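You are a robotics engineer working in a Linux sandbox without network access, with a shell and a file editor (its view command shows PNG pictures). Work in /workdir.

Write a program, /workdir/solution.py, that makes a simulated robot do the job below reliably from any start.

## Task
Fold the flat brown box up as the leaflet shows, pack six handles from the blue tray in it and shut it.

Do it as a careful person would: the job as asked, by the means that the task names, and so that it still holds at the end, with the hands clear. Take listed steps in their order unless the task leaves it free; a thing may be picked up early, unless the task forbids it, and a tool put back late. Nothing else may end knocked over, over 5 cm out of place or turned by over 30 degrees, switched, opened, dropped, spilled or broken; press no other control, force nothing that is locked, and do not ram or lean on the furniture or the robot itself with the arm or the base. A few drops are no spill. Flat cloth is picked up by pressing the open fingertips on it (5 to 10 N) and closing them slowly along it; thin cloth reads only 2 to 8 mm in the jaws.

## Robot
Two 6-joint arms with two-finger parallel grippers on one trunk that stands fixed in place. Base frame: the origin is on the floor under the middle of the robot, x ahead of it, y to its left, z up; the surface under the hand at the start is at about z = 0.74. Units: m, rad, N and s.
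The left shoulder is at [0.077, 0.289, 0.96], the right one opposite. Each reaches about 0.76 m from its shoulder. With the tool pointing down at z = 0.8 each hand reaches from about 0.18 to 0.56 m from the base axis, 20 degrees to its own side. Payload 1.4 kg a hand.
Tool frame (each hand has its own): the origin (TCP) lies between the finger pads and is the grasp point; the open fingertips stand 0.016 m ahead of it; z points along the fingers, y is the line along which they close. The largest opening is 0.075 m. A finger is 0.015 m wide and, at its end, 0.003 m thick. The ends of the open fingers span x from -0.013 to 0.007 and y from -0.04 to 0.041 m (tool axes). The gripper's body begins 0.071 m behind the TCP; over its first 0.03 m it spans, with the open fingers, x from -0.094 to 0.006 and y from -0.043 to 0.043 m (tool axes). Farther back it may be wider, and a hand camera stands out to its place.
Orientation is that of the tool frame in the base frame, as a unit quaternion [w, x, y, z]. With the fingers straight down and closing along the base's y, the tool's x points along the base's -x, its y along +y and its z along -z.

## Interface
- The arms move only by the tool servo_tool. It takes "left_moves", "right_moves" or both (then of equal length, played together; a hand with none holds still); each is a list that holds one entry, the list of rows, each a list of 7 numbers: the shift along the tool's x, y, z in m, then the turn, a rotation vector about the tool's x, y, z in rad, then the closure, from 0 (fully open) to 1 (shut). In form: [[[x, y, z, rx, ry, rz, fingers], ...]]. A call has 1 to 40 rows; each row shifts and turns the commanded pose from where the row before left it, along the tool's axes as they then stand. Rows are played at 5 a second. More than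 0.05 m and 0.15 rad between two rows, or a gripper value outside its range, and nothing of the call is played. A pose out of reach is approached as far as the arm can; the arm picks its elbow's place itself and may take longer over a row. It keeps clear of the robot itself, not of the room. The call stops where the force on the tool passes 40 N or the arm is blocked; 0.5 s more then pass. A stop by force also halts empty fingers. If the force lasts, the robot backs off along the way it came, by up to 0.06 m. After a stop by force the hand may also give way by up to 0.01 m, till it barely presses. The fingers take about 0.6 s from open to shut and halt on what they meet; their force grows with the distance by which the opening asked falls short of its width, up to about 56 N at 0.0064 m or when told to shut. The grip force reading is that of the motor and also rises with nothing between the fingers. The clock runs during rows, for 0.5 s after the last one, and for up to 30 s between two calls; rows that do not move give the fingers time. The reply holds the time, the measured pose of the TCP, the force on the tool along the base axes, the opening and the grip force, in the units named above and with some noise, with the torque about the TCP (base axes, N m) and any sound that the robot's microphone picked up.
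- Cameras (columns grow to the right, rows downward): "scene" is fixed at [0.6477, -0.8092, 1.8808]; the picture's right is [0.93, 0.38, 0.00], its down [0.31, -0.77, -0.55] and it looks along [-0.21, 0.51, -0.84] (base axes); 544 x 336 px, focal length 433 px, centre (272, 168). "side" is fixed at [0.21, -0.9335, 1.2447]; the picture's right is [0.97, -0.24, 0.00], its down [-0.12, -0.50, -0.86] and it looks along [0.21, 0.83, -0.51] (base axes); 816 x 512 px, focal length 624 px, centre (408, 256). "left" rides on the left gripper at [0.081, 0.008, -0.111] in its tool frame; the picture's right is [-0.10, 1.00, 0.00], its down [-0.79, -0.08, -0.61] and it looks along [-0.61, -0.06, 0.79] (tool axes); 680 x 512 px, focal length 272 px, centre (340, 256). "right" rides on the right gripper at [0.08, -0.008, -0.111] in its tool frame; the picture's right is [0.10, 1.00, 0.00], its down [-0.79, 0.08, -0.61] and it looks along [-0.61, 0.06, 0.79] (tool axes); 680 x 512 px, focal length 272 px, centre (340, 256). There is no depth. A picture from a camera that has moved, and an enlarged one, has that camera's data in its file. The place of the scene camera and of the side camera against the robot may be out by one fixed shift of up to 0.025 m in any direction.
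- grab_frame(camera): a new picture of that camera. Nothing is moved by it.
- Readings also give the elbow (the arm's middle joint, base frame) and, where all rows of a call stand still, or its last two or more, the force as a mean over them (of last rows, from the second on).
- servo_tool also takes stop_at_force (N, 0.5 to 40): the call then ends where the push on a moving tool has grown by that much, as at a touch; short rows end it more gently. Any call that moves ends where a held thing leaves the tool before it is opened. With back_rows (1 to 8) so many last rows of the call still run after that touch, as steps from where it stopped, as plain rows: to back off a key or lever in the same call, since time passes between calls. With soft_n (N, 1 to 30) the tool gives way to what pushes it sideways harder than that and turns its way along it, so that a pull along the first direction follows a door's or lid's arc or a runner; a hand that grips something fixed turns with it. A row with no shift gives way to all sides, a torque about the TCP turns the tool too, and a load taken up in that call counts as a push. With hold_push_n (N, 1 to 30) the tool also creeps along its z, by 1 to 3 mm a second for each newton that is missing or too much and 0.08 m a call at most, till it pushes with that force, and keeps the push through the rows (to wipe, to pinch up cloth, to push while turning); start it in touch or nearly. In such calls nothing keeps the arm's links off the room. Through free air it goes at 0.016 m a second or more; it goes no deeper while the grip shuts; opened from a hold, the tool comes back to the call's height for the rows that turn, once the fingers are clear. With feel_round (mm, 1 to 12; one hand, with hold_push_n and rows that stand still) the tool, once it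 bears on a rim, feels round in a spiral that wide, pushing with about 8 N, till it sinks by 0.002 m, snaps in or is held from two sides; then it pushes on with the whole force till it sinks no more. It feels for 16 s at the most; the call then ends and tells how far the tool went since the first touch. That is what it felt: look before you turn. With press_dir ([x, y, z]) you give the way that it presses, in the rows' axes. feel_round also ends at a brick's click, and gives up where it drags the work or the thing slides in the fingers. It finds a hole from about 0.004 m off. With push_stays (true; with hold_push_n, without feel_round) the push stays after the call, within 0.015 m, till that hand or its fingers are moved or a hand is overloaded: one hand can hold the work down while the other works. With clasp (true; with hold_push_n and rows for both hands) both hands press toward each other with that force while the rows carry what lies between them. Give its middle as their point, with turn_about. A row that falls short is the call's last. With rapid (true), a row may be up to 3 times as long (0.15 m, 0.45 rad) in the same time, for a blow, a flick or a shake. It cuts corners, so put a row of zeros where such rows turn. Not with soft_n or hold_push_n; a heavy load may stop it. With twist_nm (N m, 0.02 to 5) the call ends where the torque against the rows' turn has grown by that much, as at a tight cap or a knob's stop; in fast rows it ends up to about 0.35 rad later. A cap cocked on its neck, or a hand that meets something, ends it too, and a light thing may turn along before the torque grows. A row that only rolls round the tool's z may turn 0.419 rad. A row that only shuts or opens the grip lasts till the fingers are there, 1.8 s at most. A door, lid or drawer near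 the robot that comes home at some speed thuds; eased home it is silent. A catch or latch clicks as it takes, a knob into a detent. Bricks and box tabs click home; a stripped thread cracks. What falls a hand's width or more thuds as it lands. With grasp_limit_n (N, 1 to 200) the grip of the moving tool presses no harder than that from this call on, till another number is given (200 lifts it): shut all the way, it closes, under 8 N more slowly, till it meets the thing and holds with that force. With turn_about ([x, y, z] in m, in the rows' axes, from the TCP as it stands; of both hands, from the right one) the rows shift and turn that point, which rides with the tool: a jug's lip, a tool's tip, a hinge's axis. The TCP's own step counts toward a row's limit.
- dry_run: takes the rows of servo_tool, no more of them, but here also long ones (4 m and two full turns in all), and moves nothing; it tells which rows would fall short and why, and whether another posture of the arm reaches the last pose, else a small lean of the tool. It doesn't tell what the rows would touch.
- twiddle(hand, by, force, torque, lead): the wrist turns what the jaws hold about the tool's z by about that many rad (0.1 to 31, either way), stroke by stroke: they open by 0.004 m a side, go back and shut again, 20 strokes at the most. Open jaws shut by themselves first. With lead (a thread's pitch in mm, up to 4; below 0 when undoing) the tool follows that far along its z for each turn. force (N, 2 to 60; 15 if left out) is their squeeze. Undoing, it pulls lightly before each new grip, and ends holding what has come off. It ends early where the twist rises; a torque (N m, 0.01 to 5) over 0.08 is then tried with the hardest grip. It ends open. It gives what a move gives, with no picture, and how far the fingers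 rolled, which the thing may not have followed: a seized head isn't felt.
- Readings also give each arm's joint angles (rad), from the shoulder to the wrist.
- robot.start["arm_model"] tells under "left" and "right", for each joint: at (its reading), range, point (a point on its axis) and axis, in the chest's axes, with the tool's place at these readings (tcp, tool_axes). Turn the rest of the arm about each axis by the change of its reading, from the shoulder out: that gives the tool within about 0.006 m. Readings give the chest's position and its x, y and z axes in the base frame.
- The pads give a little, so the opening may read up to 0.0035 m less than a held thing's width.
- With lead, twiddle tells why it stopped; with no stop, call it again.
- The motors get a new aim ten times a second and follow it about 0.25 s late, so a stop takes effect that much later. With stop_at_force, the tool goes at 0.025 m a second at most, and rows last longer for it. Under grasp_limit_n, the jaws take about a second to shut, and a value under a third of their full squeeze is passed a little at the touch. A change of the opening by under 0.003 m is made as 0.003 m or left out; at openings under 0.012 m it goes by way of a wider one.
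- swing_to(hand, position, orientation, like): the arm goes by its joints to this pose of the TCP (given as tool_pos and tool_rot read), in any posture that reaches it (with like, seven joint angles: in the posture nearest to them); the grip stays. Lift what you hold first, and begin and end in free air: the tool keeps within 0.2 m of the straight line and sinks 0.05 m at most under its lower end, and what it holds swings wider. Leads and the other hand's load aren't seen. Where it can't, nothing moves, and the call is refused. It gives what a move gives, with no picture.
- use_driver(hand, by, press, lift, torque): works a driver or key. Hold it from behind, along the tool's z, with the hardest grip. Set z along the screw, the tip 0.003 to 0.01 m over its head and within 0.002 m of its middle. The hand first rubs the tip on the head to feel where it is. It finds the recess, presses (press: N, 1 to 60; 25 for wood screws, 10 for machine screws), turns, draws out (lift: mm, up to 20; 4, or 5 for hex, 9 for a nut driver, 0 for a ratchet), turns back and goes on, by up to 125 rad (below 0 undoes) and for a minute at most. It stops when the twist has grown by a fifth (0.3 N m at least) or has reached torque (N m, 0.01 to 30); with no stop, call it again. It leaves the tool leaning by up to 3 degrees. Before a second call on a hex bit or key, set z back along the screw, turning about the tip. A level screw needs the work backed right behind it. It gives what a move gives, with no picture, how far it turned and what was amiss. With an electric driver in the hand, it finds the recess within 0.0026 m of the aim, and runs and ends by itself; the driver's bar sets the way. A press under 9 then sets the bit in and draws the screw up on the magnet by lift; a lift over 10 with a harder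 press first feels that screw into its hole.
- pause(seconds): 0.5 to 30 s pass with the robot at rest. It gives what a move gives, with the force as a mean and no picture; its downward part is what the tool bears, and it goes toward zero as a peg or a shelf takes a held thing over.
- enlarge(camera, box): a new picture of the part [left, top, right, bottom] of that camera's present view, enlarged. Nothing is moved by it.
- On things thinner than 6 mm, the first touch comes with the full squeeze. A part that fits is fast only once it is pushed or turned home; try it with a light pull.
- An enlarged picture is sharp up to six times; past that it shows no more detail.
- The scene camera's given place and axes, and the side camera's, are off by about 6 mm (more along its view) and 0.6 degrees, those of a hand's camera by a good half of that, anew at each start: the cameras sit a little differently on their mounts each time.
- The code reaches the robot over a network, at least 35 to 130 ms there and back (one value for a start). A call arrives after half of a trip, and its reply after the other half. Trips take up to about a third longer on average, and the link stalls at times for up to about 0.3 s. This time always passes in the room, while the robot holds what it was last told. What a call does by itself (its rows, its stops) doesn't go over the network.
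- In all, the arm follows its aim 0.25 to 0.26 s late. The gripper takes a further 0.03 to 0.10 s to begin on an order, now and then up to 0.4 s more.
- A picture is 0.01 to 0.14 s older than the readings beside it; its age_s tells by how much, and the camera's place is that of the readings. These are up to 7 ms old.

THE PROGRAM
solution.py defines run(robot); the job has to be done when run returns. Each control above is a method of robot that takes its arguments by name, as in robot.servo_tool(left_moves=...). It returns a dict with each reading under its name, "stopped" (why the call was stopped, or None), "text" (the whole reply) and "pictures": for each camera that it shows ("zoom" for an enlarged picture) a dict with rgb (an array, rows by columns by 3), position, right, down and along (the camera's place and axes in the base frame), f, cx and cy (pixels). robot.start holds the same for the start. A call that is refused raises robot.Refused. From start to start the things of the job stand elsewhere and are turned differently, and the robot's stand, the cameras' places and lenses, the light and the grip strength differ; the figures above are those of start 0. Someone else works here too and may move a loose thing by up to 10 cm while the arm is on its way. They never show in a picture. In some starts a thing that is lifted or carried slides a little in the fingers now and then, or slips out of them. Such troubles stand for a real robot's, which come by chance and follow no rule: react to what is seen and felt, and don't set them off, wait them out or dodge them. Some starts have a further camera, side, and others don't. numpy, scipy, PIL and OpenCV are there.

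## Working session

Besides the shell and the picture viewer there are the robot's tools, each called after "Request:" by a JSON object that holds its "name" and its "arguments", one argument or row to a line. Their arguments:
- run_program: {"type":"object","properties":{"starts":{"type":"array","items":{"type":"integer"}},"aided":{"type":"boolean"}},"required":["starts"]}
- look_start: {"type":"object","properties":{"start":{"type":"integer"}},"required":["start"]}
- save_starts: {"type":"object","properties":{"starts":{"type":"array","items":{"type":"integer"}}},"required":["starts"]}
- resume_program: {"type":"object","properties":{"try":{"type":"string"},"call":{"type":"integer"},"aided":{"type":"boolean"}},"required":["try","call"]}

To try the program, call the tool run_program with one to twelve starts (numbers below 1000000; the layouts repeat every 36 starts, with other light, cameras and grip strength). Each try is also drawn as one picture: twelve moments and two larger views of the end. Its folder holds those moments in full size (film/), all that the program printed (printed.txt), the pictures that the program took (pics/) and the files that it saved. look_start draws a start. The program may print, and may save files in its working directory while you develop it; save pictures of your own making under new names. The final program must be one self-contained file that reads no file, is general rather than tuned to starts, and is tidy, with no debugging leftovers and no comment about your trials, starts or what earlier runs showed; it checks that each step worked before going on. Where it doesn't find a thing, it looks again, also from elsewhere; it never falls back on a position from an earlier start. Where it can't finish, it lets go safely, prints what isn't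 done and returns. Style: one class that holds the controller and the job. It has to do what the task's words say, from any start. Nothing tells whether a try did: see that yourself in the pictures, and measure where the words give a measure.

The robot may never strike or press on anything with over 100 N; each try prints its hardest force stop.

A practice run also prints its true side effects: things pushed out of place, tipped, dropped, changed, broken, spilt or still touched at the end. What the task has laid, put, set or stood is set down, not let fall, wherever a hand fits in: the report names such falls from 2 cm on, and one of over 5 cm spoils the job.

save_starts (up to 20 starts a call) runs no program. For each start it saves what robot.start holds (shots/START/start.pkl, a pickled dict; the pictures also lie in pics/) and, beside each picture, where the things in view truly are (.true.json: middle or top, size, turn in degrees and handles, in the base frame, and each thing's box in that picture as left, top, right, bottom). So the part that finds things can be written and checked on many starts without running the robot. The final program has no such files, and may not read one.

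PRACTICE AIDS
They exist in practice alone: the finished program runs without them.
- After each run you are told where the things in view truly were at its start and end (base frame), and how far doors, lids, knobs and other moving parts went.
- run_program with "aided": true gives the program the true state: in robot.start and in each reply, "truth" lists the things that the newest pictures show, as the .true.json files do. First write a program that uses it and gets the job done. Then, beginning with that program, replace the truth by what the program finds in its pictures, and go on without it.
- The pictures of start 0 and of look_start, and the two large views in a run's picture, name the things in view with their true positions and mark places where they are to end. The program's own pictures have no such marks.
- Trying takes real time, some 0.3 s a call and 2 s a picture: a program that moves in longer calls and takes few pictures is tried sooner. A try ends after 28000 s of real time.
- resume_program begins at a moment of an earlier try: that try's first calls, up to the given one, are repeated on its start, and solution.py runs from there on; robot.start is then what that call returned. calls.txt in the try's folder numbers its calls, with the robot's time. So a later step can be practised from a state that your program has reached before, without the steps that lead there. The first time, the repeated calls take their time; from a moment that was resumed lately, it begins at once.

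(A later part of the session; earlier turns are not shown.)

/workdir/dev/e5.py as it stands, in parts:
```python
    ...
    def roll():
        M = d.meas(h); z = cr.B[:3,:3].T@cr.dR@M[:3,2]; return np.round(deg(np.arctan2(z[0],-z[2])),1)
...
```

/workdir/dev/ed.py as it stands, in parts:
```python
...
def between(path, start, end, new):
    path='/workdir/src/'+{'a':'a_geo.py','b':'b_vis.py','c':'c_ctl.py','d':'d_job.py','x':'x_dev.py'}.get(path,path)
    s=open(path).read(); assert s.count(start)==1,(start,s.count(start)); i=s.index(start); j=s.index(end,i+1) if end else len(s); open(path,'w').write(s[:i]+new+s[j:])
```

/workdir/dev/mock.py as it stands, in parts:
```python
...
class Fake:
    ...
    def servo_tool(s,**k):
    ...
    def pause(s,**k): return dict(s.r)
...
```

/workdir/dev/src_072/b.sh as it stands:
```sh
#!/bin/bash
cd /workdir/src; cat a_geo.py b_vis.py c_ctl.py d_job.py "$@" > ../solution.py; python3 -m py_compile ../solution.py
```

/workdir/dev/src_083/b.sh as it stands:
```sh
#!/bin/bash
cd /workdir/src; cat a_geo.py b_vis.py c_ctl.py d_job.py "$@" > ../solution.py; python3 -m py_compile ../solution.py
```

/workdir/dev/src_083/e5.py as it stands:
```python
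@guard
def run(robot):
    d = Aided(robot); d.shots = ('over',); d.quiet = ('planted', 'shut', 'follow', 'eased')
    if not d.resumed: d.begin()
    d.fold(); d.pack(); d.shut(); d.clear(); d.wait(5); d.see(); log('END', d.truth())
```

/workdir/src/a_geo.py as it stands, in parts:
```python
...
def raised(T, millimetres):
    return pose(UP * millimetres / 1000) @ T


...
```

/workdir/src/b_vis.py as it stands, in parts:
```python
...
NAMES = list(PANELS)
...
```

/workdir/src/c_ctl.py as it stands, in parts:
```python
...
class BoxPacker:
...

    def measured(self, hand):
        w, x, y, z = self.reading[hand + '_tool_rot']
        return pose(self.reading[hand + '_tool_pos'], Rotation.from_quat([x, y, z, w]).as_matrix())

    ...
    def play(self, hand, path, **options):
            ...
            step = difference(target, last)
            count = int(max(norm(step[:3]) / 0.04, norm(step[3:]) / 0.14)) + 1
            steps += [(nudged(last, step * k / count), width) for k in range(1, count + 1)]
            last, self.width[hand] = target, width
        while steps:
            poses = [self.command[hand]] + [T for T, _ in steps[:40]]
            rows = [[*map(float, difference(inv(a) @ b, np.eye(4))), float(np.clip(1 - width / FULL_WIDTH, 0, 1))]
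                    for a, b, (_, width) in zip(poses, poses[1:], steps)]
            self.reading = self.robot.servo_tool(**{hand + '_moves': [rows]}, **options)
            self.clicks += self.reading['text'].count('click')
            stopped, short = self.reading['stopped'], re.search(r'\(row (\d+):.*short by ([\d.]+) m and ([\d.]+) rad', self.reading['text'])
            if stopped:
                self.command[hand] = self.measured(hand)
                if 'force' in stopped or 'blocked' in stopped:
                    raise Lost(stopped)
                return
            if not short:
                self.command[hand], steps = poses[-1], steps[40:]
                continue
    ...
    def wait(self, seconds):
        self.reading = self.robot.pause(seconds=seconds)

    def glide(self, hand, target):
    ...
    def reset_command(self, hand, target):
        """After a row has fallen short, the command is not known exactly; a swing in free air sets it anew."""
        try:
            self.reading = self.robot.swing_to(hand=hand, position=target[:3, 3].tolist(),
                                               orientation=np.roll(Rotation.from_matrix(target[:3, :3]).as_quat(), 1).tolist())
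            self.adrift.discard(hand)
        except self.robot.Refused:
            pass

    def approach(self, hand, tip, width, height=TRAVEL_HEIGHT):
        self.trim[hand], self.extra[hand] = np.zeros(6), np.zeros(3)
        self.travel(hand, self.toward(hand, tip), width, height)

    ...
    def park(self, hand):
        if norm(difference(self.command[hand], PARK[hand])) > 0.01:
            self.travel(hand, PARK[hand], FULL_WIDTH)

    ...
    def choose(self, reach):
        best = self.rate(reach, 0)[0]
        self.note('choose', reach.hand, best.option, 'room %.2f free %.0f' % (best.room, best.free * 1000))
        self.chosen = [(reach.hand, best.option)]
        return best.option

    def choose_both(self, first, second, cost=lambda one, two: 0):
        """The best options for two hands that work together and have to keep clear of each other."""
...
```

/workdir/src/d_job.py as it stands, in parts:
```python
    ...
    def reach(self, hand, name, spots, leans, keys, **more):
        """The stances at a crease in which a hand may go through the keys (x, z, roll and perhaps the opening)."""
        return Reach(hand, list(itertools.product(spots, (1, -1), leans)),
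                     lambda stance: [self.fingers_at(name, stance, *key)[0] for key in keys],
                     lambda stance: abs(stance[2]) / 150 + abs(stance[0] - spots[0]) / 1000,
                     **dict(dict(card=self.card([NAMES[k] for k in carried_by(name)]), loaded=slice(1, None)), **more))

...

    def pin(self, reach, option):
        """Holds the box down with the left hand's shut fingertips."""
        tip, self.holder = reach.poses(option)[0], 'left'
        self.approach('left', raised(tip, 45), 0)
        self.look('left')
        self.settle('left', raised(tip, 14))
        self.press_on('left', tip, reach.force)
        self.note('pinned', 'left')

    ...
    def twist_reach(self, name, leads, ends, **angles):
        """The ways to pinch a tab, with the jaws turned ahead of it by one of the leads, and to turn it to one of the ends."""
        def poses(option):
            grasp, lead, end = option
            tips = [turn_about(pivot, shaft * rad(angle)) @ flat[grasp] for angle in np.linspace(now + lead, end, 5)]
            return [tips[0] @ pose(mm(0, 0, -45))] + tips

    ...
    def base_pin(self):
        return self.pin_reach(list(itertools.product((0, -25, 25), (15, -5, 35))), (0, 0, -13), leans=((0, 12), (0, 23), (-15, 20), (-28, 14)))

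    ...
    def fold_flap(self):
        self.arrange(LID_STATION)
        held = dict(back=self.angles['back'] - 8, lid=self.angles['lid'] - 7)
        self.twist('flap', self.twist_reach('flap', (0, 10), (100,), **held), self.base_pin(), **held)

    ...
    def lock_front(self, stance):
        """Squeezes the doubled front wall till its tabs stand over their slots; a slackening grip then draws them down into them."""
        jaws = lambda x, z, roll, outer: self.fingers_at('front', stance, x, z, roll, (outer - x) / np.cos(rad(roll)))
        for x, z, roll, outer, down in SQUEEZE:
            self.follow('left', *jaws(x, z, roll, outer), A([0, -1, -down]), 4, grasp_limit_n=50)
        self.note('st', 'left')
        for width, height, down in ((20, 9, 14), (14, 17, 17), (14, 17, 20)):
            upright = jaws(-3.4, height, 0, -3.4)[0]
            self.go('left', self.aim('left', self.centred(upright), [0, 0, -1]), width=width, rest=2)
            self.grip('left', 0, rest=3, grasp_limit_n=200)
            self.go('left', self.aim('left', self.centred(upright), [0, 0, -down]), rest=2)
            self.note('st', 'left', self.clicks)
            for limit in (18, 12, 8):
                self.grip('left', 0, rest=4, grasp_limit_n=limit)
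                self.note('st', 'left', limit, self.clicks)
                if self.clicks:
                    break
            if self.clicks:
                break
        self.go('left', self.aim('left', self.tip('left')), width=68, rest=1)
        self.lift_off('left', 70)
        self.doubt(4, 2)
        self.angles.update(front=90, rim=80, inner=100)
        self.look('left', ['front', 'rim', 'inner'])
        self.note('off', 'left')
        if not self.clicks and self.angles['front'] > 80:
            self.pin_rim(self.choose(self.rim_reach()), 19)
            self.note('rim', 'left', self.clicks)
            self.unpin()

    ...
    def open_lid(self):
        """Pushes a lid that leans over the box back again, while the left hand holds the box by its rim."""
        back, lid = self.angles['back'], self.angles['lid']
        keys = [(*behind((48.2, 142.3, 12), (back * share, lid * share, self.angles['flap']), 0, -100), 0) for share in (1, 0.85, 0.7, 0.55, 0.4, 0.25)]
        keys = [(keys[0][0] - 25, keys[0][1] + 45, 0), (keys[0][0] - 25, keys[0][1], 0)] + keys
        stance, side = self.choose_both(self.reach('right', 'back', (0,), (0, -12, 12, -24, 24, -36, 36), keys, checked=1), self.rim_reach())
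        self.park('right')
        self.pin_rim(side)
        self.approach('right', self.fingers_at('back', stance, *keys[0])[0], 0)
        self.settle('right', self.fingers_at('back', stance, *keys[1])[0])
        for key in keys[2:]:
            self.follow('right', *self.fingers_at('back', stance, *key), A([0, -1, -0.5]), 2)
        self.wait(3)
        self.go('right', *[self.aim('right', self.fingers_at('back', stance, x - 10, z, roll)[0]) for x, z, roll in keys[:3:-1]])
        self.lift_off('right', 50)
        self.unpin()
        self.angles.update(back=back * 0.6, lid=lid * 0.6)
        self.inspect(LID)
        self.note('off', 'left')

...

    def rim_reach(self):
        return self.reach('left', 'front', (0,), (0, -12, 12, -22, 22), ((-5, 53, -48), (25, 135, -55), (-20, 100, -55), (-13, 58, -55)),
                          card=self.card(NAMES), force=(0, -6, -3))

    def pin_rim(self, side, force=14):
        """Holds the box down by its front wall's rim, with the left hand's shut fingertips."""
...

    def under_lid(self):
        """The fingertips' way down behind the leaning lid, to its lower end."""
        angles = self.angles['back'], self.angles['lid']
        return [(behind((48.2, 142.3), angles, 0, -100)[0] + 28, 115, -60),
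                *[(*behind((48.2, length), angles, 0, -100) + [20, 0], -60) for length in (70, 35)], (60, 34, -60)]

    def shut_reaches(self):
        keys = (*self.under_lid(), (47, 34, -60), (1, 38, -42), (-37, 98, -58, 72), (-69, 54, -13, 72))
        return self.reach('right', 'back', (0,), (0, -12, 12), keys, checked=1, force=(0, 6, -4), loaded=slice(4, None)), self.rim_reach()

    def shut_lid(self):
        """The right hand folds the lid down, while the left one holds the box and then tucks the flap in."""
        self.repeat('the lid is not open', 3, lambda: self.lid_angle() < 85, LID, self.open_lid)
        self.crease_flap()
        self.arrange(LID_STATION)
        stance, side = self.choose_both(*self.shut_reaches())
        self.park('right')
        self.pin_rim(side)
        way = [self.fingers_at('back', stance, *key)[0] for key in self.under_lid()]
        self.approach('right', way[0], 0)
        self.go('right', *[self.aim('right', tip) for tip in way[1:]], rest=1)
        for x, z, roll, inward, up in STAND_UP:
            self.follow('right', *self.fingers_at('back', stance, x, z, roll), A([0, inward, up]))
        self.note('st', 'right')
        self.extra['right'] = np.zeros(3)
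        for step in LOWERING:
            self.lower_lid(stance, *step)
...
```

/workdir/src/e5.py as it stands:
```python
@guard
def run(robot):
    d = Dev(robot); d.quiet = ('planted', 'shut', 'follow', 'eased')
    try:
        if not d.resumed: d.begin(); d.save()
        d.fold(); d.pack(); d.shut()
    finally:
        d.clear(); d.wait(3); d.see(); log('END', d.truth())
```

```bash
cd /workdir; cat dev/mock.py; cat dev/ed.py; cat src/a_geo.py
```

```text
import sys,os,pickle,time
os.chdir('/tmp'); exec(''.join(open('/workdir/src/'+f).read() for f in ('a_geo.py','b_vis.py','c_ctl.py','d_job.py')))
log=print
L=pickle.load(open('/workdir/dev/lay.pkl','rb'))
class Fake:
    class Refused(Exception): pass
    def __init__(s,i): s.start=pickle.load(open('/workdir/shots/%d/start.pkl'%i,'rb')); s.r=dict(s.start,stopped=None,text=''); s.n=s.rows=s.pics=0; s.low=2.2
    def servo_tool(s,**k):
        s.n+=1
        for h in HANDS:
            for row in k.get(h+'_moves',[[]])[0]:
                w,x,y,z=s.r[h+'_tool_rot']; T=pose(s.r[h+'_tool_pos'],Rotation.from_quat([x,y,z,w]).as_matrix())@pose(row[:3],rot(row[3:6])); s.rows+=1
                assert norm(row[:3])<=.05 and norm(row[3:6])<=.15
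                r=posture(h,T)['room']
                if r<-0.1: s.bad=min(getattr(s,'bad',0),r)
                s.r[h+'_tool_pos']=T[:3,3]; s.r[h+'_tool_rot']=np.roll(Rotation.from_matrix(T[:3,:3]).as_quat(),1); s.r[h+'_finger_gap']=max(s.low,75*(1-row[6]))/1000
        return dict(s.r,text='click' if k.get('grasp_limit_n')==200 else '')
    def pause(s,**k): return dict(s.r)
    def grab_frame(s,camera): s.pics+=1; return s.start
class Mock(BoxPacker):
    def note(s,tag,hand=None,*w):
        if getattr(s.robot,'bad',0): print('   OUT',s.step,tag,round(s.robot.bad,2)); s.robot.bad=0
        if tag=='choose':
            r,f=float(w[1].split()[1]),min(float(w[1].split()[3]),float((w[1].split()+[0,99])[5])-12)
            if r<0.14 or f<-4 or V: print('  ',s.step,hand,*w)
        elif tag in('arrange','tight','lost'): print('  ',s.step,tag,*w)
        elif tag=='plan' and (V or w[-1][0]<0.2): print('  ',*w)
    def repeat(s,f,t,done,hinges,step,*a): s.step=step.__name__+' '+str(a[0] if a and isinstance(a[0],str) else ''); super().repeat(f,t,done,hinges,step,*a)
    def nip_side(s,name,reach): super().nip_side(name,reach); s.angles[name]=14
    def picture(s,hand):
        if hand not in s.mount: s.mount[hand]=inv(pose(s.robot.start[hand+'_tool_pos'],Rotation.from_quat(np.roll(s.robot.start[hand+'_tool_rot'],-1)).as_matrix()))@camera_pose(s.robot.start['pictures'][hand]); s.wood[hand]=wood_colour(colours(s.robot.start['pictures'][hand])); VIEW[hand]=super().picture(hand)
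        s.robot.pics+=1; return dict(VIEW[hand],tool=s.measured(hand))
    def interpret(s,views,place,hinges,reaches):
        state=np.r_[np.zeros(6*len(views)),s.state]
        if s.step=='cal': state[-3:]=s.l['place']
        return dict(state=state,cover=s.cover,angles=s.angles,share=.9,good=100,score=1,hinges=hinges)
    def survey(s):
        super().survey()
        l=s.l; P=MAP[...,:2].astype(np.float32); free=np.ones(MAP.shape[:2],np.uint8); cell=lambda Q: np.int32(((Q[:,:2]-MAP[0,0,:2])/MAP_STEP)[:,::-1])
        cv2.fillConvexPoly(free,cell(l['tray']),0); free[(MAP[...,0]>l['xmax']+0.012)&(MAP[...,1]<0.02)]=0; free[MAP[...,1]<-0.62]=0
        s.table_edge=min(.37,l['place'][0]-0.135); s.free=(cv2.distanceTransform(free,2,5)-cv2.distanceTransform(1-free,2,5))*MAP_STEP
    def pack_handle(s,h,slot):
        s.robot.low=26; super().pack_handle(h,slot); s.robot.low=2.2
        H[:]=[g for g in H if norm(g[:2]-h[:2])>.005]+[np.r_[move(s.B,mm(*slot,17)),s.state[-1]]]
find_handles=lambda view,C: list(H)
V=len(sys.argv)>2
for i in eval(sys.argv[1]):
    VIEW={}; r=Fake(i); d=Mock(r); d.l=L[i]; d.step='cal'; H=[np.r_[h[:3],rad(h[3]%180-90)] for h in L[i]['H']]; print(i,np.round(L[i]['place']*[1000,1000,57.3]))
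    t=time.time(); exec(os.environ.get('DO','d.begin(); d.fold(); d.pack(); r.low=2; d.shut(); d.clear()')); print('   calls',r.n,'rows',r.rows,'pics',r.pics,'%.0f s'%(time.time()-t),flush=True)
def sub(path, old, new, n=1):
    path='/workdir/src/'+{'a':'a_geo.py','b':'b_vis.py','c':'c_ctl.py','d':'d_job.py','x':'x_dev.py'}.get(path,path)
    s=open(path).read(); assert s.count(old)==n,(path,old,s.count(old)); open(path,'w').write(s.replace(old,new))
def between(path, start, end, new):
    path='/workdir/src/'+{'a':'a_geo.py','b':'b_vis.py','c':'c_ctl.py','d':'d_job.py','x':'x_dev.py'}.get(path,path)
    s=open(path).read(); assert s.count(start)==1,(start,s.count(start)); i=s.index(start); j=s.index(end,i+1) if end else len(s); open(path,'w').write(s[:i]+new+s[j:])
"""Folds a flat mailer box, packs the six handles from the blue tray into it and shuts it.

Lengths are in metres and hinge angles in degrees, except where a name or a docstring says millimetres.
The box frame has its origin on the table under the middle of the base, u toward the side wall that is
farther from the robot, v toward the front wall and z up.
"""
import collections
import itertools
import re

import cv2
import numpy as np
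from scipy.ndimage import map_coordinates
from scipy.spatial.distance import cdist
from scipy.spatial.transform import Rotation

A, inv, norm, rad, deg = np.array, np.linalg.inv, np.linalg.norm, np.radians, np.degrees
TABLE = 0.74
UP = A([0, 0, 1.0])
NEXT, LAST = A([1, 2, 0]), A([2, 0, 1])


# ---------------------------------------------------------------- geometry

def mm(*values):
    return A(values, float) / 1000


def unit(vector):
    return A(vector, float) / norm(vector)


def cross(a, b):
    a, b = np.asarray(a), np.asarray(b)
    return a.take(NEXT, -1) * b.take(LAST, -1) - a.take(LAST, -1) * b.take(NEXT, -1)


def rot(vector):
    return cv2.Rodrigues(A(vector, float))[0]


def rotvec(R):
    return Rotation.from_matrix(R).as_rotvec()


def pose(point=(0, 0, 0), R=np.eye(3)):
    T = np.eye(4)
    T[:3, :3], T[:3, 3] = R, point
    return T


def move(T, points):
    return A(points) @ T[:3, :3].T + T[:3, 3]


def turn_about(point, vector):
    R = rot(vector)
    return pose(point - R @ point, R)


def axes(z, x):
    z = unit(z)
    x = unit(A(x, float) - np.dot(x, z) * z)
    return np.c_[x, cross(z, x), z]


def raised(T, millimetres):
    return pose(UP * millimetres / 1000) @ T


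def difference(T, T0):
    """The shift and the turn that lead from T0 to T, in the axes that both are given in."""
    return np.r_[T[:3, 3] - T0[:3, 3], rotvec(T[:3, :3] @ T0[:3, :3].T)]


def nudged(T, change):
    return pose(T[:3, 3] + change[:3], rot(change[3:]) @ T[:3, :3])


def place_pose(place):
    return pose([place[0], place[1], TABLE], rot(UP * place[2]))


# ---------------------------------------------------------------- the arms

HANDS = ('left', 'right')
SHOULDER = {'left': A([0.06, 0.3, 0.96]), 'right': A([0.06, -0.3, 0.96])}
UPPER_ARM, FOREARM, FOREARM_BEND = 0.264, 0.2523, 0.2405
WRIST_RANGE = A([1.536, 1.536, 2.059])
LEAST_SLACK = 0.016  # nearer to full stretch, the readings no longer tell where the hand is
STIFFNESS = A([80, 80, 80, 10, 10, 10.0])
MOST_GIVE = (0.1, 0.26)  # a command that lies much farther from the tool (m, rad) counts as a blocked arm
TIP = pose([0, 0, 0.016])
PLATE_CORNER, POST = A([0.178, 0.46, 0.873]), A([0.057, 0.3, 0.972, 0.084])


def forward(hand, q):
    """The TCP's pose for the six joint angles."""
    out, across = A([np.cos(q[0]), np.sin(q[0]), 0]), A([-np.sin(q[0]), np.cos(q[0]), 0])
    way = lambda pitch: np.sin(pitch) * out + np.cos(pitch) * UP
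    link = way(q[1] + q[2] + q[3])
    wrist = SHOULDER[hand] + 0.02 * out + UPPER_ARM * way(q[1]) + FOREARM * way(q[1] + q[2] - FOREARM_BEND) + 0.074 * link
    z = np.cos(q[4]) * link + np.sin(q[4]) * across
    x = rot(z * q[5]) @ cross(across, link)
    return pose(wrist + 0.1665 * z + 0.044 * x, np.c_[x, cross(z, x), z])


def joint_angles(hand, T, offsets=0):
    """The joint angles for one or many poses of the TCP, the room left to the limits and the slack in the arm."""
    x, z = T[..., :3, 0], T[..., :3, 2]
    wrist = T[..., :3, 3] - 0.1665 * z - 0.044 * x - SHOULDER[hand]
    heading = np.arctan2(wrist[..., 1], wrist[..., 0])
    out = np.stack([np.cos(heading), np.sin(heading), 0 * heading], -1)
    dot = lambda a, b: np.sum(a * b, -1)
    pitch = np.arctan2(dot(z, out), z[..., 2]) % (2 * np.pi)
    ahead, above = dot(wrist, out) - 0.02 - 0.074 * np.sin(pitch), wrist[..., 2] - 0.074 * np.cos(pitch)
    span = np.hypot(ahead, above)
    bend = np.arccos(np.clip((span ** 2 - UPPER_ARM ** 2 - FOREARM ** 2) / (2 * UPPER_ARM * FOREARM), -1, 1))
    lift = np.arctan2(ahead, above) - np.arctan2(FOREARM * np.sin(bend), UPPER_ARM + FOREARM * np.cos(bend))
    level = np.cos(pitch)[..., None] * out - np.sin(pitch)[..., None] * UP
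    q = np.stack([heading, lift, bend + FOREARM_BEND, pitch - lift - bend - FOREARM_BEND,
                  np.arcsin(np.clip(dot(z, cross(UP, out)), -1, 1)), np.arctan2(dot(cross(level, x), z), dot(level, x))], -1) - offsets
    slack = UPPER_ARM + FOREARM - span
    return q, np.minimum.reduce([(WRIST_RANGE - abs(q[..., 3:])).min(-1), 3.05 - q[..., 2], 8 * slack - 0.03]), slack


def posture(hand, T):
    """The joint angles for a pose of the TCP, with the joints' places and the Jacobian there."""
    q, room, slack = joint_angles(hand, T)
    out, across = A([np.cos(q[0]), np.sin(q[0]), 0]), A([-np.sin(q[0]), np.cos(q[0]), 0])
    way = lambda pitch: np.sin(pitch) * out + np.cos(pitch) * UP
    shoulder, link = SHOULDER[hand] + 0.02 * out, way(q[1:4].sum())
    wrist = move(T, [-0.044, 0, -0.1665])
    joints = A([SHOULDER[hand], shoulder, shoulder + UPPER_ARM * way(q[1]), wrist - 0.074 * link, wrist, wrist])
    shafts = A([UP, across, across, across, cross(link, across), T[:3, 2]])
    return dict(q=q, J=np.c_[cross(shafts, T[:3, 3] - joints), shafts].T, joints=joints, room=float(room), slack=slack)


def eased(hand, T):
    """The pose, leant about the TCP as far as the arm needs to reach it."""
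    for _ in range(40):
        arm = posture(hand, T)
        beyond = arm['q'][3:] - np.clip(arm['q'][3:], 0.07 - WRIST_RANGE, WRIST_RANGE - 0.07)
        if arm['slack'] > LEAST_SLACK and not beyond.any():
            break
        T = turn_about(T[:3, 3], -rad(1.5) * arm['J'][3:] @ np.r_[0, arm['slack'] <= LEAST_SLACK, 0, np.sign(beyond)]) @ T
    return T


# An arm's errors: the offsets of its six joint readings, and a shift of the whole arm.
JOINT_OFFSET = rad([0, -1.7, 2.3, 0, 0, 0])
JOINT_SPREAD = rad([0.5, 0.5, 0.5, 2.5, 2.5, 2.5])
SAG, SAG_LEVER = A([0, 0.09, -0.03, 0.09, 0.09, 0]), A([0, 0.33, 0.2, 0.03, 0, 0])
FINGER_SET = pose(mm(-1.1, -0.3, 0.7))


def sag(T, J):
    """How far each joint bends under the hand's weight, beyond what is usual."""
    weight = np.r_[-UP, cross(UP, T[:3, :3] @ [-0.04, 0, -0.1])]
    return SAG * (J.T @ weight - SAG_LEVER)


def true_tool(hand, reading, errors):
    """Where the TCP is when it is read at this pose."""
    arm = posture(hand, reading)
    return pose(errors[6:]) @ forward(hand, arm['q'] + errors[:6] + sag(reading, arm['J'])) @ FINGER_SET


HAND_BALLS = A([
    (0, 0, 8, 7), (-4, 0, -8, 11), (-14, 0, -2, 6), (-22, 0, -14, 8), (-8, 0, -28, 17), (-32, 0, -32, 11),
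    (-12, 0, -50, 25), (-45, 0, -50, 22),
    (-78, 0, -52, 17), (-12, 25, -75, 20), (-12, -25, -75, 20), (-45, 25, -75, 20), (-45, -25, -75, 20),
    (-78, 25, -78, 20), (-78, -25, -78, 20), (-44, 0, -110, 34), (-44, 0, -145, 34), (-44, 0, -178, 34),
    (20, 0, -118, 10), (50, 0, -115, 10), (80, 0, -111, 20)]) / 1000
ARM_MARGIN = np.repeat(mm(-3, 4, -5, 12), (15, 3, 3, 13))[:, None] * [0, 0, 0, 1]
BODY_MARGIN = np.repeat(mm(-5, 2, -15, -9, -18, -5), (7, 8, 3, 2, 1, 3))[:, None] * [0, 0, 0, 1]


def arm_balls(hand, T):
    """Balls (x, y, z, radius) that cover the hand and its arm."""
    arm = posture(hand, T)
    _, shoulder, elbow, knuckle, wrist, _ = arm['joints']
    shaft, back = arm['J'][3:, 4], cross(unit(knuckle - elbow), arm['J'][3:, 3])
    balls = [[*(wrist + 0.05 * shaft), 0.035], [*(knuckle + 0.045 * shaft + 0.02 * unit(wrist - knuckle)), 0.03],
             [*knuckle, 0.04]]
    balls += [[*(elbow + (knuckle - elbow) * t + back * 0.058 * (1 - t)), 0.035] for t in np.linspace(0, 0.85, 6)]
    balls += [[*(shoulder + (elbow - shoulder) * t), 0.042] for t in np.linspace(0.4, 1, 4)]
    return np.vstack([np.c_[move(T, HAND_BALLS[:, :3]), HAND_BALLS[:, 3]], balls])


def clearance(balls, others):
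    balls, others = balls.reshape(-1, 4), others.reshape(-1, 4)
    return float(((cdist(balls[:, :3], others[:, :3]) - others[:, 3]).min(1, initial=1) - balls[:, 3]).min())


def arm_clearance(balls, others):
    """How far two arms stay from where the robot would stop them."""
    return clearance(balls + ARM_MARGIN, others + ARM_MARGIN)


def body_clearance(balls):
    """How far an arm stays from the plate and the post that it stands on."""
    hand = abs(balls[..., :24, :] + BODY_MARGIN)
    beyond = hand[..., :3] - PLATE_CORNER
    plate = norm(np.maximum(beyond, 0), axis=-1) + np.minimum(beyond.max(-1), 0) - hand[..., 3]
    post = np.hypot(norm(hand[..., :2] - POST[:2], axis=-1), np.maximum(hand[..., 2] - POST[2], 0)) - POST[3] - hand[..., 3]
    return float(min(plate.min(), post.min()))


def give(arm, force, lever):
    """How far the joints' commands lead while the hand pushes at a lever from the TCP, and the share that is allowed."""
    lead = arm['J'].T @ np.r_[force, cross(lever, force)] / STIFFNESS
    way = arm['J'] @ lead
    share = 1 / max(1, norm(way[:3]) / MOST_GIVE[0], norm(way[3:]) / MOST_GIVE[1])
    return lead * share, share
```

```bash
cd /workdir; python3 - <<'E'
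import sys; sys.path.insert(0,'/workdir/dev'); from ed import *
sub('d', '''        """Holds the box down with the left hand's shut fingertips."""
        tip, self.holder = reach.poses(option)[0], 'left'
        self.approach('left', raised(tip, 45), 0)
''', '''        """Holds the box down with the left hand's shut fingertips."""
        (tip, above), self.holder = reach.poses(option)[:2], 'left'
        self.approach('left', above, 0)
''')
between('d', "    def rim_reach(self):", "    def under_lid(self):", '')
sub('d', '''    def pin(self, reach, option):''', '''    def rim_reach(self, keys=(), force=14):
        """The ways to hold the box down by its front wall's rim."""
        return self.reach('left', 'front', (0,), (0, -12, 12, -22, 22), ((-4, 53, -48), (6, 98, -48), *keys),
                          card=self.card(NAMES), force=(0, -force / 4, -force), loaded=slice(1))

    def pin(self, reach, option):''')
sub('d', "            self.pin_rim(self.choose(self.rim_reach()), 19)\n", "            pinning = self.rim_reach(force=19)\n            self.pin(pinning, self.choose(pinning))\n")
sub('d', '''        stance, side = self.choose_both(self.reach('right', 'back', (0,), (0, -12, 12, -24, 24, -36, 36), keys, checked=1), self.rim_reach())
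        self.park('right')
        self.pin_rim(side)
''', '''        pinning = self.rim_reach()
        stance, side = self.choose_both(self.reach('right', 'back', (0,), (0, -12, 12, -24, 24, -36, 36), keys, checked=1), pinning)
        self.park('right')
        self.pin(pinning, side)
''')
sub('d', '''        return self.reach('right', 'back', (0,), (0, -12, 12), keys, checked=1, force=(0, 6, -4), loaded=slice(4, None)), self.rim_reach()
''', '''        return [self.reach('right', 'back', (0,), (0, -12, 12), keys, checked=1, force=(0, 6, -4), loaded=slice(4, None)),
                self.rim_reach(((25, 135, -55), (-20, 100, -55), (-13, 58, -55)))]
''')
sub('d', '''        stance, side = self.choose_both(*self.shut_reaches())
        self.park('right')
        self.pin_rim(side)
''', '''        folding, pinning = self.shut_reaches()
        stance, side = self.choose_both(folding, pinning)
        self.park('right')
        self.pin(pinning, side)
''')
sub('d', "self.twist_reach('flap', (0, 10), (100,), **held), self.base_pin(), **held)", "self.twist_reach('flap', (0, 10), (100,), **held), self.rim_reach(), **held)")
E
grep -n "pin_rim\|base_pin" src/*.py; (OMP_NUM_THREADS=1 python3 dev/mock.py "[2,4]" v > /tmp/ma.txt 2>&1 &  OMP_NUM_THREADS=1 python3 dev/mock.py "[6,0]" v > /tmp/mb.txt 2>&1; wait); grep -E "^[0-9]|flap|wing|shut|calls|Error|tight|OUT" /tmp/ma.txt /tmp/mb.txt | cut -c1-190
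```

```text
src/d_job.py:269:    def base_pin(self):
src/d_job.py:273:        return self.twist_reach(name, (0, 10, 20), (157, 151, *range(140, int(self.angles[name]) + 70, -10))), self.base_pin()
/tmp/ma.txt:2 [ 499. -175.  -13.]
/tmp/ma.txt:   fold_wing far wing right (((107, -231), -1, 0), 0, 120) room 0.37 free 4 apart 81 share 1.00
/tmp/ma.txt:   fold_wing far wing left ((0, 15), (-15, 20), 90) room 0.37 free 14 apart 81 share 1.00
/tmp/ma.txt:   fold_wing far wing right (((107, -200), -1, 30), 10, 151) room 0.14 free -5 apart 44 share 1.00
/tmp/ma.txt:   fold_wing far wing left ((-25, 15), (-15, 20), 180) room 0.32 free 2 apart 44 share 1.00
/tmp/ma.txt:   fold_wing near wing right (((-107, -231), -1, 30), 10, 151) room 0.19 free -5 apart 41 share 1.00
/tmp/ma.txt:   fold_wing near wing left ((-25, 15), (-15, 20), 180) room 0.32 free 2 apart 41 share 1.00
/tmp/ma.txt:   fold_flap  right (((0, -284), -1, 66), 0, 100) room 0.16 free 15 apart 85 share 1.00
/tmp/ma.txt:   fold_flap  left (0, 1, -12) room 0.21 free 38 apart 85 share 1.00
/tmp/ma.txt:   fold_flap  right (0, -1, 0) room 0.49 free 30 apart 69 share 1.00
/tmp/ma.txt:   fold_flap  left (0, 1, -22) room 0.57 free 31 apart 69 share 1.00
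/tmp/ma.txt:   calls 485 rows 3358 pics 112 89 s
/tmp/ma.txt:4 [368. -62. -18.]
/tmp/ma.txt:   fold_wing far wing right (((107, -231), -1, 0), 0, 120) room 0.41 free 4 apart 70 share 1.00
/tmp/ma.txt:   fold_wing far wing left ((-25, 35), (0, 12), 90) room 0.26 free 4 apart 70 share 1.00
/tmp/ma.txt:   fold_wing far wing right (((107, -200), -1, 30), 10, 151) room 0.23 free -5 apart 35 share 1.00
/tmp/ma.txt:   fold_wing far wing left ((0, 15), (-15, 20), 180) room 0.39 free 2 apart 35 share 1.00
/tmp/ma.txt:   fold_wing near wing right (((-107, -231), -1, 30), 20, 151) room 0.32 free -5 apart 41 share 1.00
/tmp/ma.txt:   fold_wing near wing left ((0, 15), (-15, 20), 180) room 0.39 free 2 apart 41 share 1.00
/tmp/ma.txt:   fold_flap  right (((0, -284), -1, 66), 10, 100) room 0.13 free -6 apart 81 share 1.00
/tmp/ma.txt:   fold_flap  left (0, 1, -12) room 0.50 free 52 apart 81 share 1.00
/tmp/ma.txt:   fold_flap  right (0, -1, 0) room 0.49 free 21 apart 71 share 1.00
/tmp/ma.txt:   fold_flap  left (0, 1, -12) room 0.44 free 45 apart 71 share 1.00
/tmp/ma.txt:   calls 453 rows 3134 pics 102 78 s
/tmp/mb.txt:6 [ 475. -174.   19.]
/tmp/mb.txt:   fold_wing far wing right (((107, -231), -1, 0), 0, 120) room 0.41 free 4 apart 88 share 1.00
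/tmp/mb.txt:   fold_wing far wing left ((-25, 15), (0, 23), 90) room 0.29 free 10 apart 88 share 1.00
/tmp/mb.txt:   fold_wing far wing right (((107, -200), -1, 30), 10, 151) room 0.20 free -5 apart 36 share 1.00
/tmp/mb.txt:   fold_wing far wing left ((0, 15), (-15, 20), 180) room 0.33 free 2 apart 36 share 1.00
/tmp/mb.txt:   fold_wing near wing right (((-107, -231), -1, 30), 20, 151) room 0.32 free -5 apart 42 share 1.00
/tmp/mb.txt:   fold_wing near wing left ((0, 15), (-15, 20), 180) room 0.33 free 2 apart 42 share 1.00
/tmp/mb.txt:   fold_flap  right (((0, -284), -1, 66), 0, 100) room 0.13 free -1 apart 83 share 1.00
/tmp/mb.txt:   fold_flap  left (0, 1, -12) room 0.42 free 37 apart 83 share 1.00
/tmp/mb.txt:   fold_flap  right (0, -1, 0) room 0.49 free 30 apart 71 share 1.00
/tmp/mb.txt:   fold_flap  left (0, 1, -12) room 0.36 free 31 apart 71 share 1.00
/tmp/mb.txt:   calls 467 rows 3274 pics 108 94 s
/tmp/mb.txt:0 [ 385. -231.    0.]
/tmp/mb.txt:   fold_wing far wing right (((107, -231), -1, 0), 0, 120) room 0.36 free 4 apart 69 share 1.00
/tmp/mb.txt:   fold_wing far wing left ((-25, 35), (0, 12), 90) room 0.23 free 4 apart 69 share 1.00
/tmp/mb.txt:   fold_wing far wing right (((107, -200), -1, 30), 10, 151) room 0.21 free -5 apart 36 share 1.00
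/tmp/mb.txt:   fold_wing far wing left ((0, 15), (-15, 20), 180) room 0.38 free 2 apart 36 share 1.00
/tmp/mb.txt:   fold_wing near wing right (((-107, -231), -1, 30), 20, 151) room 0.29 free -5 apart 43 share 1.00
/tmp/mb.txt:   fold_wing near wing left ((0, 15), (-15, 20), 180) room 0.38 free 2 apart 43 share 1.00
/tmp/mb.txt:   fold_flap  right (((0, -284), -1, 66), 0, 100) room 0.18 free 6 apart 84 share 1.00
/tmp/mb.txt:   fold_flap  left (0, 1, -12) room 0.55 free 37 apart 84 share 1.00
/tmp/mb.txt:   fold_flap  right (0, -1, 0) room 0.49 free 30 apart 71 share 1.00
/tmp/mb.txt:   fold_flap  left (0, 1, -12) room 0.50 free 31 apart 71 share 1.00
/tmp/mb.txt:   calls 448 rows 3072 pics 98 71 s
```

```bash
cd /workdir; grep -h -i "click" runs/0[6-9]*/log.txt | sed -E 's/NOTE [0-9]+//' | cut -c1-110 | sort | uniq -c | sort -rn | head -20; grep -c -i "click" runs/08[0-9]*/log.txt | grep -v ":0"
```

```text
     17     heard: click, click
      1 shut     clicks 0 ang 90.1 70.8 109.4 tab v 70.24 z 4.32 | tip 74 4 roll 0.4 F -0 1 gap 8.4 g 56 tilt 0 
      1 shut     clicks 0 ang 90.0 77.2 103.2 tab v 70.20 z 3.60 | tip 74 3 roll 0.4 F -1 -0 gap 8.4 g 56 tilt 0 
      1 shut     clicks 0 ang 90.0 76.4 104.0 tab v 70.22 z 3.69 | tip 73 3 roll 0.3 F 1 1 gap 8.4 g 56 tilt 0 
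      1 shut     clicks 0 ang 90.0 75.4 104.9 tab v 70.17 z 3.81 | tip 74 3 roll 0.2 F -0 0 gap 8.4 g 56 tilt 0 
      1 shut     clicks 0 ang 90.0 72.8 107.5 tab v 70.25 z 4.10 | tip 70 15 roll -0.9 F 1 4 gap 8.4 g 56 tilt 1 
      1 shut     clicks 0 ang 90.0 72.4 107.8 tab v 70.18 z 4.15 | tip 73 4 roll 0.3 F 1 0 gap 8.4 g 56 tilt 0 
      1 shut     clicks 0 ang 90.0 71.0 109.2 tab v 70.24 z 4.31 | tip 74 3 roll 0.2 F -0 0 gap 8.4 g 56 tilt 0 
      1 shut     clicks 0 ang 90.0 70.8 109.4 tab v 70.24 z 4.33 | tip 74 5 roll -0.1 F 2 -1 gap 8.4 g 56 tilt 0 
      1 shut     clicks 0 ang 90.0 69.8 110.4 tab v 70.28 z 4.44 | tip 74 5 roll 0.4 F 0 1 gap 8.4 g 56 tilt 0 
      1 shut     clicks 0 ang 89.9 73.0 107.2 tab v 70.17 z 4.10 | tip 70 17 roll -1.0 F 1 3 gap 8.4 g 56 tilt 1 
      1 push     clicks 0 ang 90.0 72.7 107.5 tab v 70.17 z 4.12 | tip 73 13 roll -0.5 F 0 15 gap 8.4 g 56 tilt 1 
      1 open     clicks 2 ang 89.5 79.7 99.3 tab v 69.00 z 3.43 | tip 75 4 roll 0.6 F 0 0 gap 70.5 g 0 tilt 0 
      1 open     clicks 0 ang 89.6 77.3 101.6 tab v 68.97 z 3.69 | tip 75 4 roll 0.6 F -0 0 gap 70.2 g 0 tilt 0 
      1 lim 36   clicks 0 ang 89.9 72.9 107.3 tab v 70.17 z 4.11 | tip 73 13 roll -0.4 F 1 15 gap 8.6 g 35 tilt 0 
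      1 lim 26   clicks 0 ang 89.9 73.1 107.1 tab v 70.16 z 4.09 | tip 73 13 roll -0.1 F -0 16 gap 8.9 g 28 tilt 0 
      1 lim 18   clicks 0 ang 89.8 73.8 106.4 tab v 70.14 z 4.02 | tip 73 13 roll -0.1 F -0 15 gap 8.9 g 18 tilt 0 
      1 lim 12   clicks 2 ang 89.9 80.0 100.5 tab v 70.22 z 3.28 | tip 73 12 roll 0.0 F 0 15 gap 9.2 g 12 tilt 0 
      1 eased    clicks 2 ang 89.5 79.7 99.3 tab v 69.00 z 3.43 | tip 75 3 roll 0.3 F -1 1 gap 15.1 g 0 tilt 0 
      1 eased    clicks 0 ang 89.8 69.7 108.7 tab v 68.81 z 4.55 | tip 74 4 roll 0.4 F -0 -0 gap 13.2 g 0 tilt 0 
runs/083_start0/log.txt:1
runs/083_start19/log.txt:1
runs/083_start3/log.txt:1
runs/083_start5/log.txt:1
runs/084_start5/log.txt:1
runs/084_start7/log.txt:1
runs/089_start0/log.txt:1
runs/089_start1/log.txt:1
runs/089_start10/log.txt:1
runs/089_start12/log.txt:1
runs/089_start13/log.txt:1
runs/089_start6/log.txt:1
runs/089_start8/log.txt:1
runs/089_start9/log.txt:1
```

```bash
cd /workdir; python3 - <<'E'
import sys; sys.path.insert(0,'/workdir/dev'); from ed import *
sub('c', '''            self.reading = self.robot.servo_tool(**{hand + '_moves': [rows]}, **options)
            self.clicks += self.reading['text'].count('click')
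''', '''            self.read(self.robot.servo_tool(**{hand + '_moves': [rows]}, **options))
''')
sub('c', "        self.reading = self.robot.pause(seconds=seconds)\n", "        self.read(self.robot.pause(seconds=seconds))\n")
sub('c', '''    def measured(self, hand):''', '''    def read(self, reply):
        self.reading = reply
        self.clicks += reply['text'].count('click')

    def measured(self, hand):''')
sub('c', '''            self.reading = self.robot.swing_to(hand=hand, position=target[:3, 3].tolist(),
                                               orientation=np.roll(Rotation.from_matrix(target[:3, :3]).as_quat(), 1).tolist())
''', '''            orientation = np.roll(Rotation.from_matrix(target[:3, :3]).as_quat(), 1)
            self.read(self.robot.swing_to(hand=hand, position=target[:3, 3].tolist(), orientation=orientation.tolist()))
''')
E
bash src/b.sh x_dev.py e5.py
```

```text
(no output)
```

Request:
{"name": "run_program", "arguments": {
  "starts": [2,4,6,3,5,7,11,14,15,16,17,18],
  "aided": true
}}

```text
start 2: the program ran to its end; ended at 866 s after 432 calls; force stops 0; side effects: none; picture: runs/093_start2/film.png
truly, at the start (base frame, m): flat brown box middle [0.499, -0.175, 0.741], turned 167.0 degrees; handle middle [0.565, 0.17, 0.757], turned -66.0 degrees; flat brown box inside top [0.498, -0.177, 0.743], turned 167.0 degrees; handle middle [0.423, 0.053, 0.757], turned -80.0 degrees; handle middle [0.586, 0.101, 0.757], turned -76.0 degrees; handle middle [0.504, 0.077, 0.757], turned -69.0 degrees; handle middle [0.484, 0.146, 0.757], turned -77.0 degrees; handle middle [0.402, 0.122, 0.757], turned -70.0 degrees; flat brown box right side middle [0.391, -0.151, 0.741], turned to 0.0 degrees (shut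 90.0, open 0.0); flat brown box right back ear middle [0.369, -0.249, 0.741], turned to 0.0 degrees (shut 90.0, open 0.0); flat brown box right front ear middle [0.413, -0.051, 0.741], turned to -0.0 degrees (shut 90.0, open 0.0); flat brown box back wall middle [0.477, -0.274, 0.741], turned to -0.0 degrees (shut 90.0, open 0.0); flat brown box right lid wing middle [0.358, -0.348, 0.741], turned to 0.0 degrees (shut 90.0, open 0.0); flat brown box front wall middle [0.52, -0.077, 0.741], turned to -0.0 degrees (shut 90.0, open 0.0); flat brown box lid middle [0.456, -0.367, 0.741], turned to 0.0 degrees (shut 90.0, open 0.0); flat brown box wall top middle [0.526, -0.05, 0.741], turned to -0.0 degrees (shut 90.0, open 0.0)
truly, at the end (base frame, m): flat brown box middle [0.384, -0.219, 0.742], turned -175.0 degrees; handle middle [0.565, 0.17, 0.757], turned -66.0 degrees; flat brown box inside top [0.384, -0.22, 0.743], turned -175.0 degrees; handle middle [0.423, 0.053, 0.757], turned -80.0 degrees; handle middle [0.586, 0.101, 0.757], turned -76.0 degrees; handle middle [0.504, 0.077, 0.757], turned -69.0 degrees; handle middle [0.484, 0.146, 0.757], turned -77.0 degrees; handle middle [0.402, 0.122, 0.757], turned -70.0 degrees; flat brown box right back ear middle [0.327, -0.296, 0.769], turned to 92.2 degrees (shut 90.0, open 0.0); flat brown box right side middle [0.294, -0.227, 0.765], turned to 81.8 degrees (shut 90.0, open 0.0); flat brown box right lid wing middle [0.302, -0.426, 0.742], turned to 0.0 degrees (shut 90.0, open 0.0); flat brown box back wall middle [0.393, -0.319, 0.742], turned to 0.0 degrees (shut 90.0, open 0.0); flat brown box right front ear middle [0.316, -0.152, 0.769], turned to 91.1 degrees (shut 90.0, open 0.0); flat brown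 box left back ear middle [0.453, -0.285, 0.769], turned to 90.6 degrees (shut 90.0, open 0.0); flat brown box lid middle [0.402, -0.414, 0.742], turned to -0.0 degrees (shut 90.0, open 0.0); flat brown box left side middle [0.473, -0.21, 0.765], turned to 82.4 degrees (shut 90.0, open 0.0)
truly, parts that move: flat brown box right side turns from 90 (shut) to 0 (open) degrees: 0 at the start, 0 to 140 on the way, 81.8 at the end; flat brown box right back ear turns from 90 (shut) to 0 (open) degrees: 0 at the start, -7.5 to 157.7 on the way, 92.2 at the end; flat brown box right front ear turns from 90 (shut) to 0 (open) degrees: -0 at the start, -7.2 to 156 on the way, 91.1 at the end; flat brown box back wall turns from 90 (shut) to 0 (open) degrees: -0 at the start, -1.5 to 2.1 on the way, 0 at the end; flat brown box right lid wing turns from 90 (shut) to 0 (open) degrees: 0 at the start, 0 to 0.1 on the way, 0 at the end; flat brown box front wall turns from 90 (shut) to 0 (open) degrees: -0 at the start, -2.3 to 6.7 on the way, 0.3 at the end; flat brown box lid turns from 90 (shut) to 0 (open) degrees: 0 at the start, -0.1 to 0.1 on the way, -0 at the end; flat brown box wall top turns from 90 (shut) to 0 (open) degrees: -0 at the start, -0.3 to 62.9 on the way, 32.5 at the end

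start 4: the program ran to its end; ended at 2246 s after 1024 calls; force stops 1, the hardest at 40 N; side effects: none; picture: runs/093_start4/film.png
truly, at the start (base frame, m): flat brown box middle [0.368, -0.062, 0.741], turned 162.0 degrees; handle middle [0.391, 0.211, 0.757], turned -92.0 degrees; flat brown box inside top [0.367, -0.064, 0.743], turned 162.0 degrees; handle middle [0.56, 0.222, 0.757], turned -88.0 degrees; handle middle [0.475, 0.216, 0.757], turned -81.0 degrees; handle middle [0.471, 0.288, 0.757], turned -89.0 degrees; handle middle [0.386, 0.283, 0.757], turned -82.0 degrees; handle middle [0.556, 0.293, 0.757], turned -78.0 degrees; flat brown box right side middle [0.263, -0.028, 0.741], turned to 0.0 degrees (shut 90.0, open 0.0); flat brown box right back ear middle [0.232, -0.123, 0.741], turned to 0.0 degrees (shut 90.0, open 0.0); flat brown box right front ear middle [0.294, 0.069, 0.741], turned to -0.0 degrees (shut 90.0, open 0.0); blue tray middle [0.473, 0.252, 0.746], turned -86.0 degrees; flat brown box back wall middle [0.337, -0.158, 0.741], turned to -0.0 degrees (shut 90.0, open 0.0); flat brown box front wall middle [0.399, 0.034, 0.741], turned to -0.0 degrees (shut 90.0, open 0.0); flat brown box wall top middle [0.407, 0.06, 0.741], turned to -0.0 degrees (shut 90.0, open 0.0); flat brown box inner wall middle [0.416, 0.086, 0.741], turned to 0.0 degrees (shut 90.0, open 0.0)
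truly, at the end (base frame, m): flat brown box middle [0.421, -0.095, 0.741], turned 159.0 degrees; handle middle [0.435, -0.136, 0.756], turned -114.0 degrees; flat brown box inside top [0.421, -0.096, 0.743], turned 159.0 degrees; handle middle [0.463, -0.067, 0.756], turned -111.0 degrees; handle middle [0.449, -0.104, 0.756], turned -109.0 degrees; handle middle [0.37, -0.114, 0.756], turned -108.0 degrees; handle middle [0.398, -0.042, 0.756], turned -110.0 degrees; handle middle [0.386, -0.077, 0.756], turned -115.0 degrees; flat brown box right back ear middle [0.339, -0.142, 0.766], turned to 89.3 degrees (shut 90.0, open 0.0); flat brown box back wall middle [0.394, -0.167, 0.766], turned to 87.0 degrees (shut 90.0, open 0.0); blue tray middle [0.473, 0.252, 0.746], turned -86.0 degrees; flat brown box left back ear middle [0.451, -0.185, 0.766], turned to 89.3 degrees (shut 90.0, open 0.0); flat brown box lid middle [0.419, -0.102, 0.795], turned to 88.8 degrees (shut 90.0, open 0.0); bare sleeve middle [0.325, -0.567, 0.748], turned 78.0 degrees; flat brown box right lid wing middle [0.343, -0.068, 0.777], turned to 87.5 degrees (shut 90.0, open 0.0); bare sleeve middle [0.385, -0.562, 0.748], turned -82.0 degrees
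truly, parts that move: flat brown box right side turns from 90 (shut) to 0 (open) degrees: 0 at the start, 0 to 140.7 on the way, 89 at the end; flat brown box right back ear turns from 90 (shut) to 0 (open) degrees: 0 at the start, -12.8 to 156.9 on the way, 89.3 at the end; flat brown box right front ear turns from 90 (shut) to 0 (open) degrees: -0 at the start, -12.8 to 157.3 on the way, 89.6 at the end; flat brown box back wall turns from 90 (shut) to 0 (open) degrees: -0 at the start, -0.7 to 90.6 on the way, 87 at the end; flat brown box front wall turns from 90 (shut) to 0 (open) degrees: -0 at the start, -0.1 to 91.4 on the way, 89.4 at the end; flat brown box wall top turns from 90 (shut) to 0 (open) degrees: -0 at the start, -0.2 to 98.2 on the way, 86.3 at the end; flat brown box inner wall turns from 90 (shut) to 0 (open) degrees: 0 at the start, 0 to 108.2 on the way, 92.9 at the end; flat brown box right lid wing turns from 90 (shut) to 0 (open) degrees: 0 at the start, 0 to 145.1 on the way, 87.5 at the end

start 6: the program ran to its end; ended at 2001 s after 952 calls; force stops 0; side effects: none; picture: runs/093_start6/film.png
truly, at the start (base frame, m): flat brown box middle [0.475, -0.174, 0.741], turned -161.0 degrees; handle middle [0.578, 0.077, 0.757], turned -81.0 degrees; flat brown box inside top [0.475, -0.175, 0.743], turned -161.0 degrees; handle middle [0.573, 0.149, 0.757], turned -89.0 degrees; handle middle [0.658, 0.155, 0.757], turned -78.0 degrees; handle middle [0.494, 0.071, 0.757], turned -92.0 degrees; handle middle [0.663, 0.083, 0.757], turned -88.0 degrees; handle middle [0.488, 0.142, 0.757], turned -82.0 degrees; flat brown box right front ear middle [0.337, -0.114, 0.741], turned to -0.0 degrees (shut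 90.0, open 0.0); flat brown box right side middle [0.37, -0.21, 0.741], turned to 0.0 degrees (shut 90.0, open 0.0); flat brown box wall top middle [0.432, -0.053, 0.741], turned to -0.0 degrees (shut 90.0, open 0.0); flat brown box front wall middle [0.441, -0.079, 0.741], turned to -0.0 degrees (shut 90.0, open 0.0); flat brown box inner wall middle [0.423, -0.027, 0.741], turned to 0.0 degrees (shut 90.0, open 0.0); flat brown box right back ear middle [0.404, -0.305, 0.741], turned to 0.0 degrees (shut 90.0, open 0.0); flat brown box left front ear middle [0.545, -0.04, 0.741], turned to -0.0 degrees (shut 90.0, open 0.0); flat brown box back wall middle [0.508, -0.269, 0.741], turned to -0.0 degrees (shut 90.0, open 0.0)
truly, at the end (base frame, m): flat brown box middle [0.514, -0.086, 0.741], turned 167.0 degrees; handle middle [0.535, -0.126, 0.756], turned -103.0 degrees; flat brown box inside top [0.514, -0.087, 0.743], turned 167.0 degrees; handle middle [0.558, -0.048, 0.756], turned -103.0 degrees; handle middle [0.555, -0.091, 0.756], turned -101.0 degrees; handle middle [0.463, -0.111, 0.756], turned -109.0 degrees; handle middle [0.497, -0.037, 0.756], turned -106.0 degrees; handle middle [0.471, -0.073, 0.756], turned -103.0 degrees; flat brown box right back ear middle [0.439, -0.144, 0.766], turned to 89.4 degrees (shut 90.0, open 0.0); flat brown box back wall middle [0.497, -0.161, 0.766], turned to 87.3 degrees (shut 90.0, open 0.0); flat brown box right lid wing middle [0.433, -0.071, 0.772], turned to 87.7 degrees (shut 90.0, open 0.0); flat brown box right side middle [0.43, -0.066, 0.766], turned to 89.3 degrees (shut 90.0, open 0.0); flat brown box lid middle [0.513, -0.093, 0.79], turned to 91.9 degrees (shut 90.0, open 0.0); flat brown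 box left back ear middle [0.556, -0.171, 0.766], turned to 89.4 degrees (shut 90.0, open 0.0); flat brown box right front ear middle [0.475, -0.001, 0.766], turned to 89.6 degrees (shut 90.0, open 0.0); blue tray middle [0.576, 0.113, 0.746], turned -86.0 degrees
truly, parts that move: flat brown box right front ear turns from 90 (shut) to 0 (open) degrees: -0 at the start, -8.9 to 157.2 on the way, 89.6 at the end; flat brown box right side turns from 90 (shut) to 0 (open) degrees: 0 at the start, 0 to 140.5 on the way, 89.3 at the end; flat brown box wall top turns from 90 (shut) to 0 (open) degrees: -0 at the start, -0.2 to 97.8 on the way, 86.3 at the end; flat brown box front wall turns from 90 (shut) to 0 (open) degrees: -0 at the start, -0.1 to 91.4 on the way, 89.4 at the end; flat brown box inner wall turns from 90 (shut) to 0 (open) degrees: 0 at the start, 0 to 109.2 on the way, 92.9 at the end; flat brown box right back ear turns from 90 (shut) to 0 (open) degrees: 0 at the start, -9.2 to 156.1 on the way, 89.4 at the end; flat brown box left front ear turns from 90 (shut) to 0 (open) degrees: -0 at the start, -6.5 to 145.4 on the way, 89.6 at the end; flat brown box back wall turns from 90 (shut) to 0 (open) degrees: -0 at the start, -1.5 to 90.6 on the way, 87.3 at the end

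start 3: the program ran to its end; ended at 1137 s after 597 calls; force stops 0; side effects: none; picture: runs/093_start3/film.png
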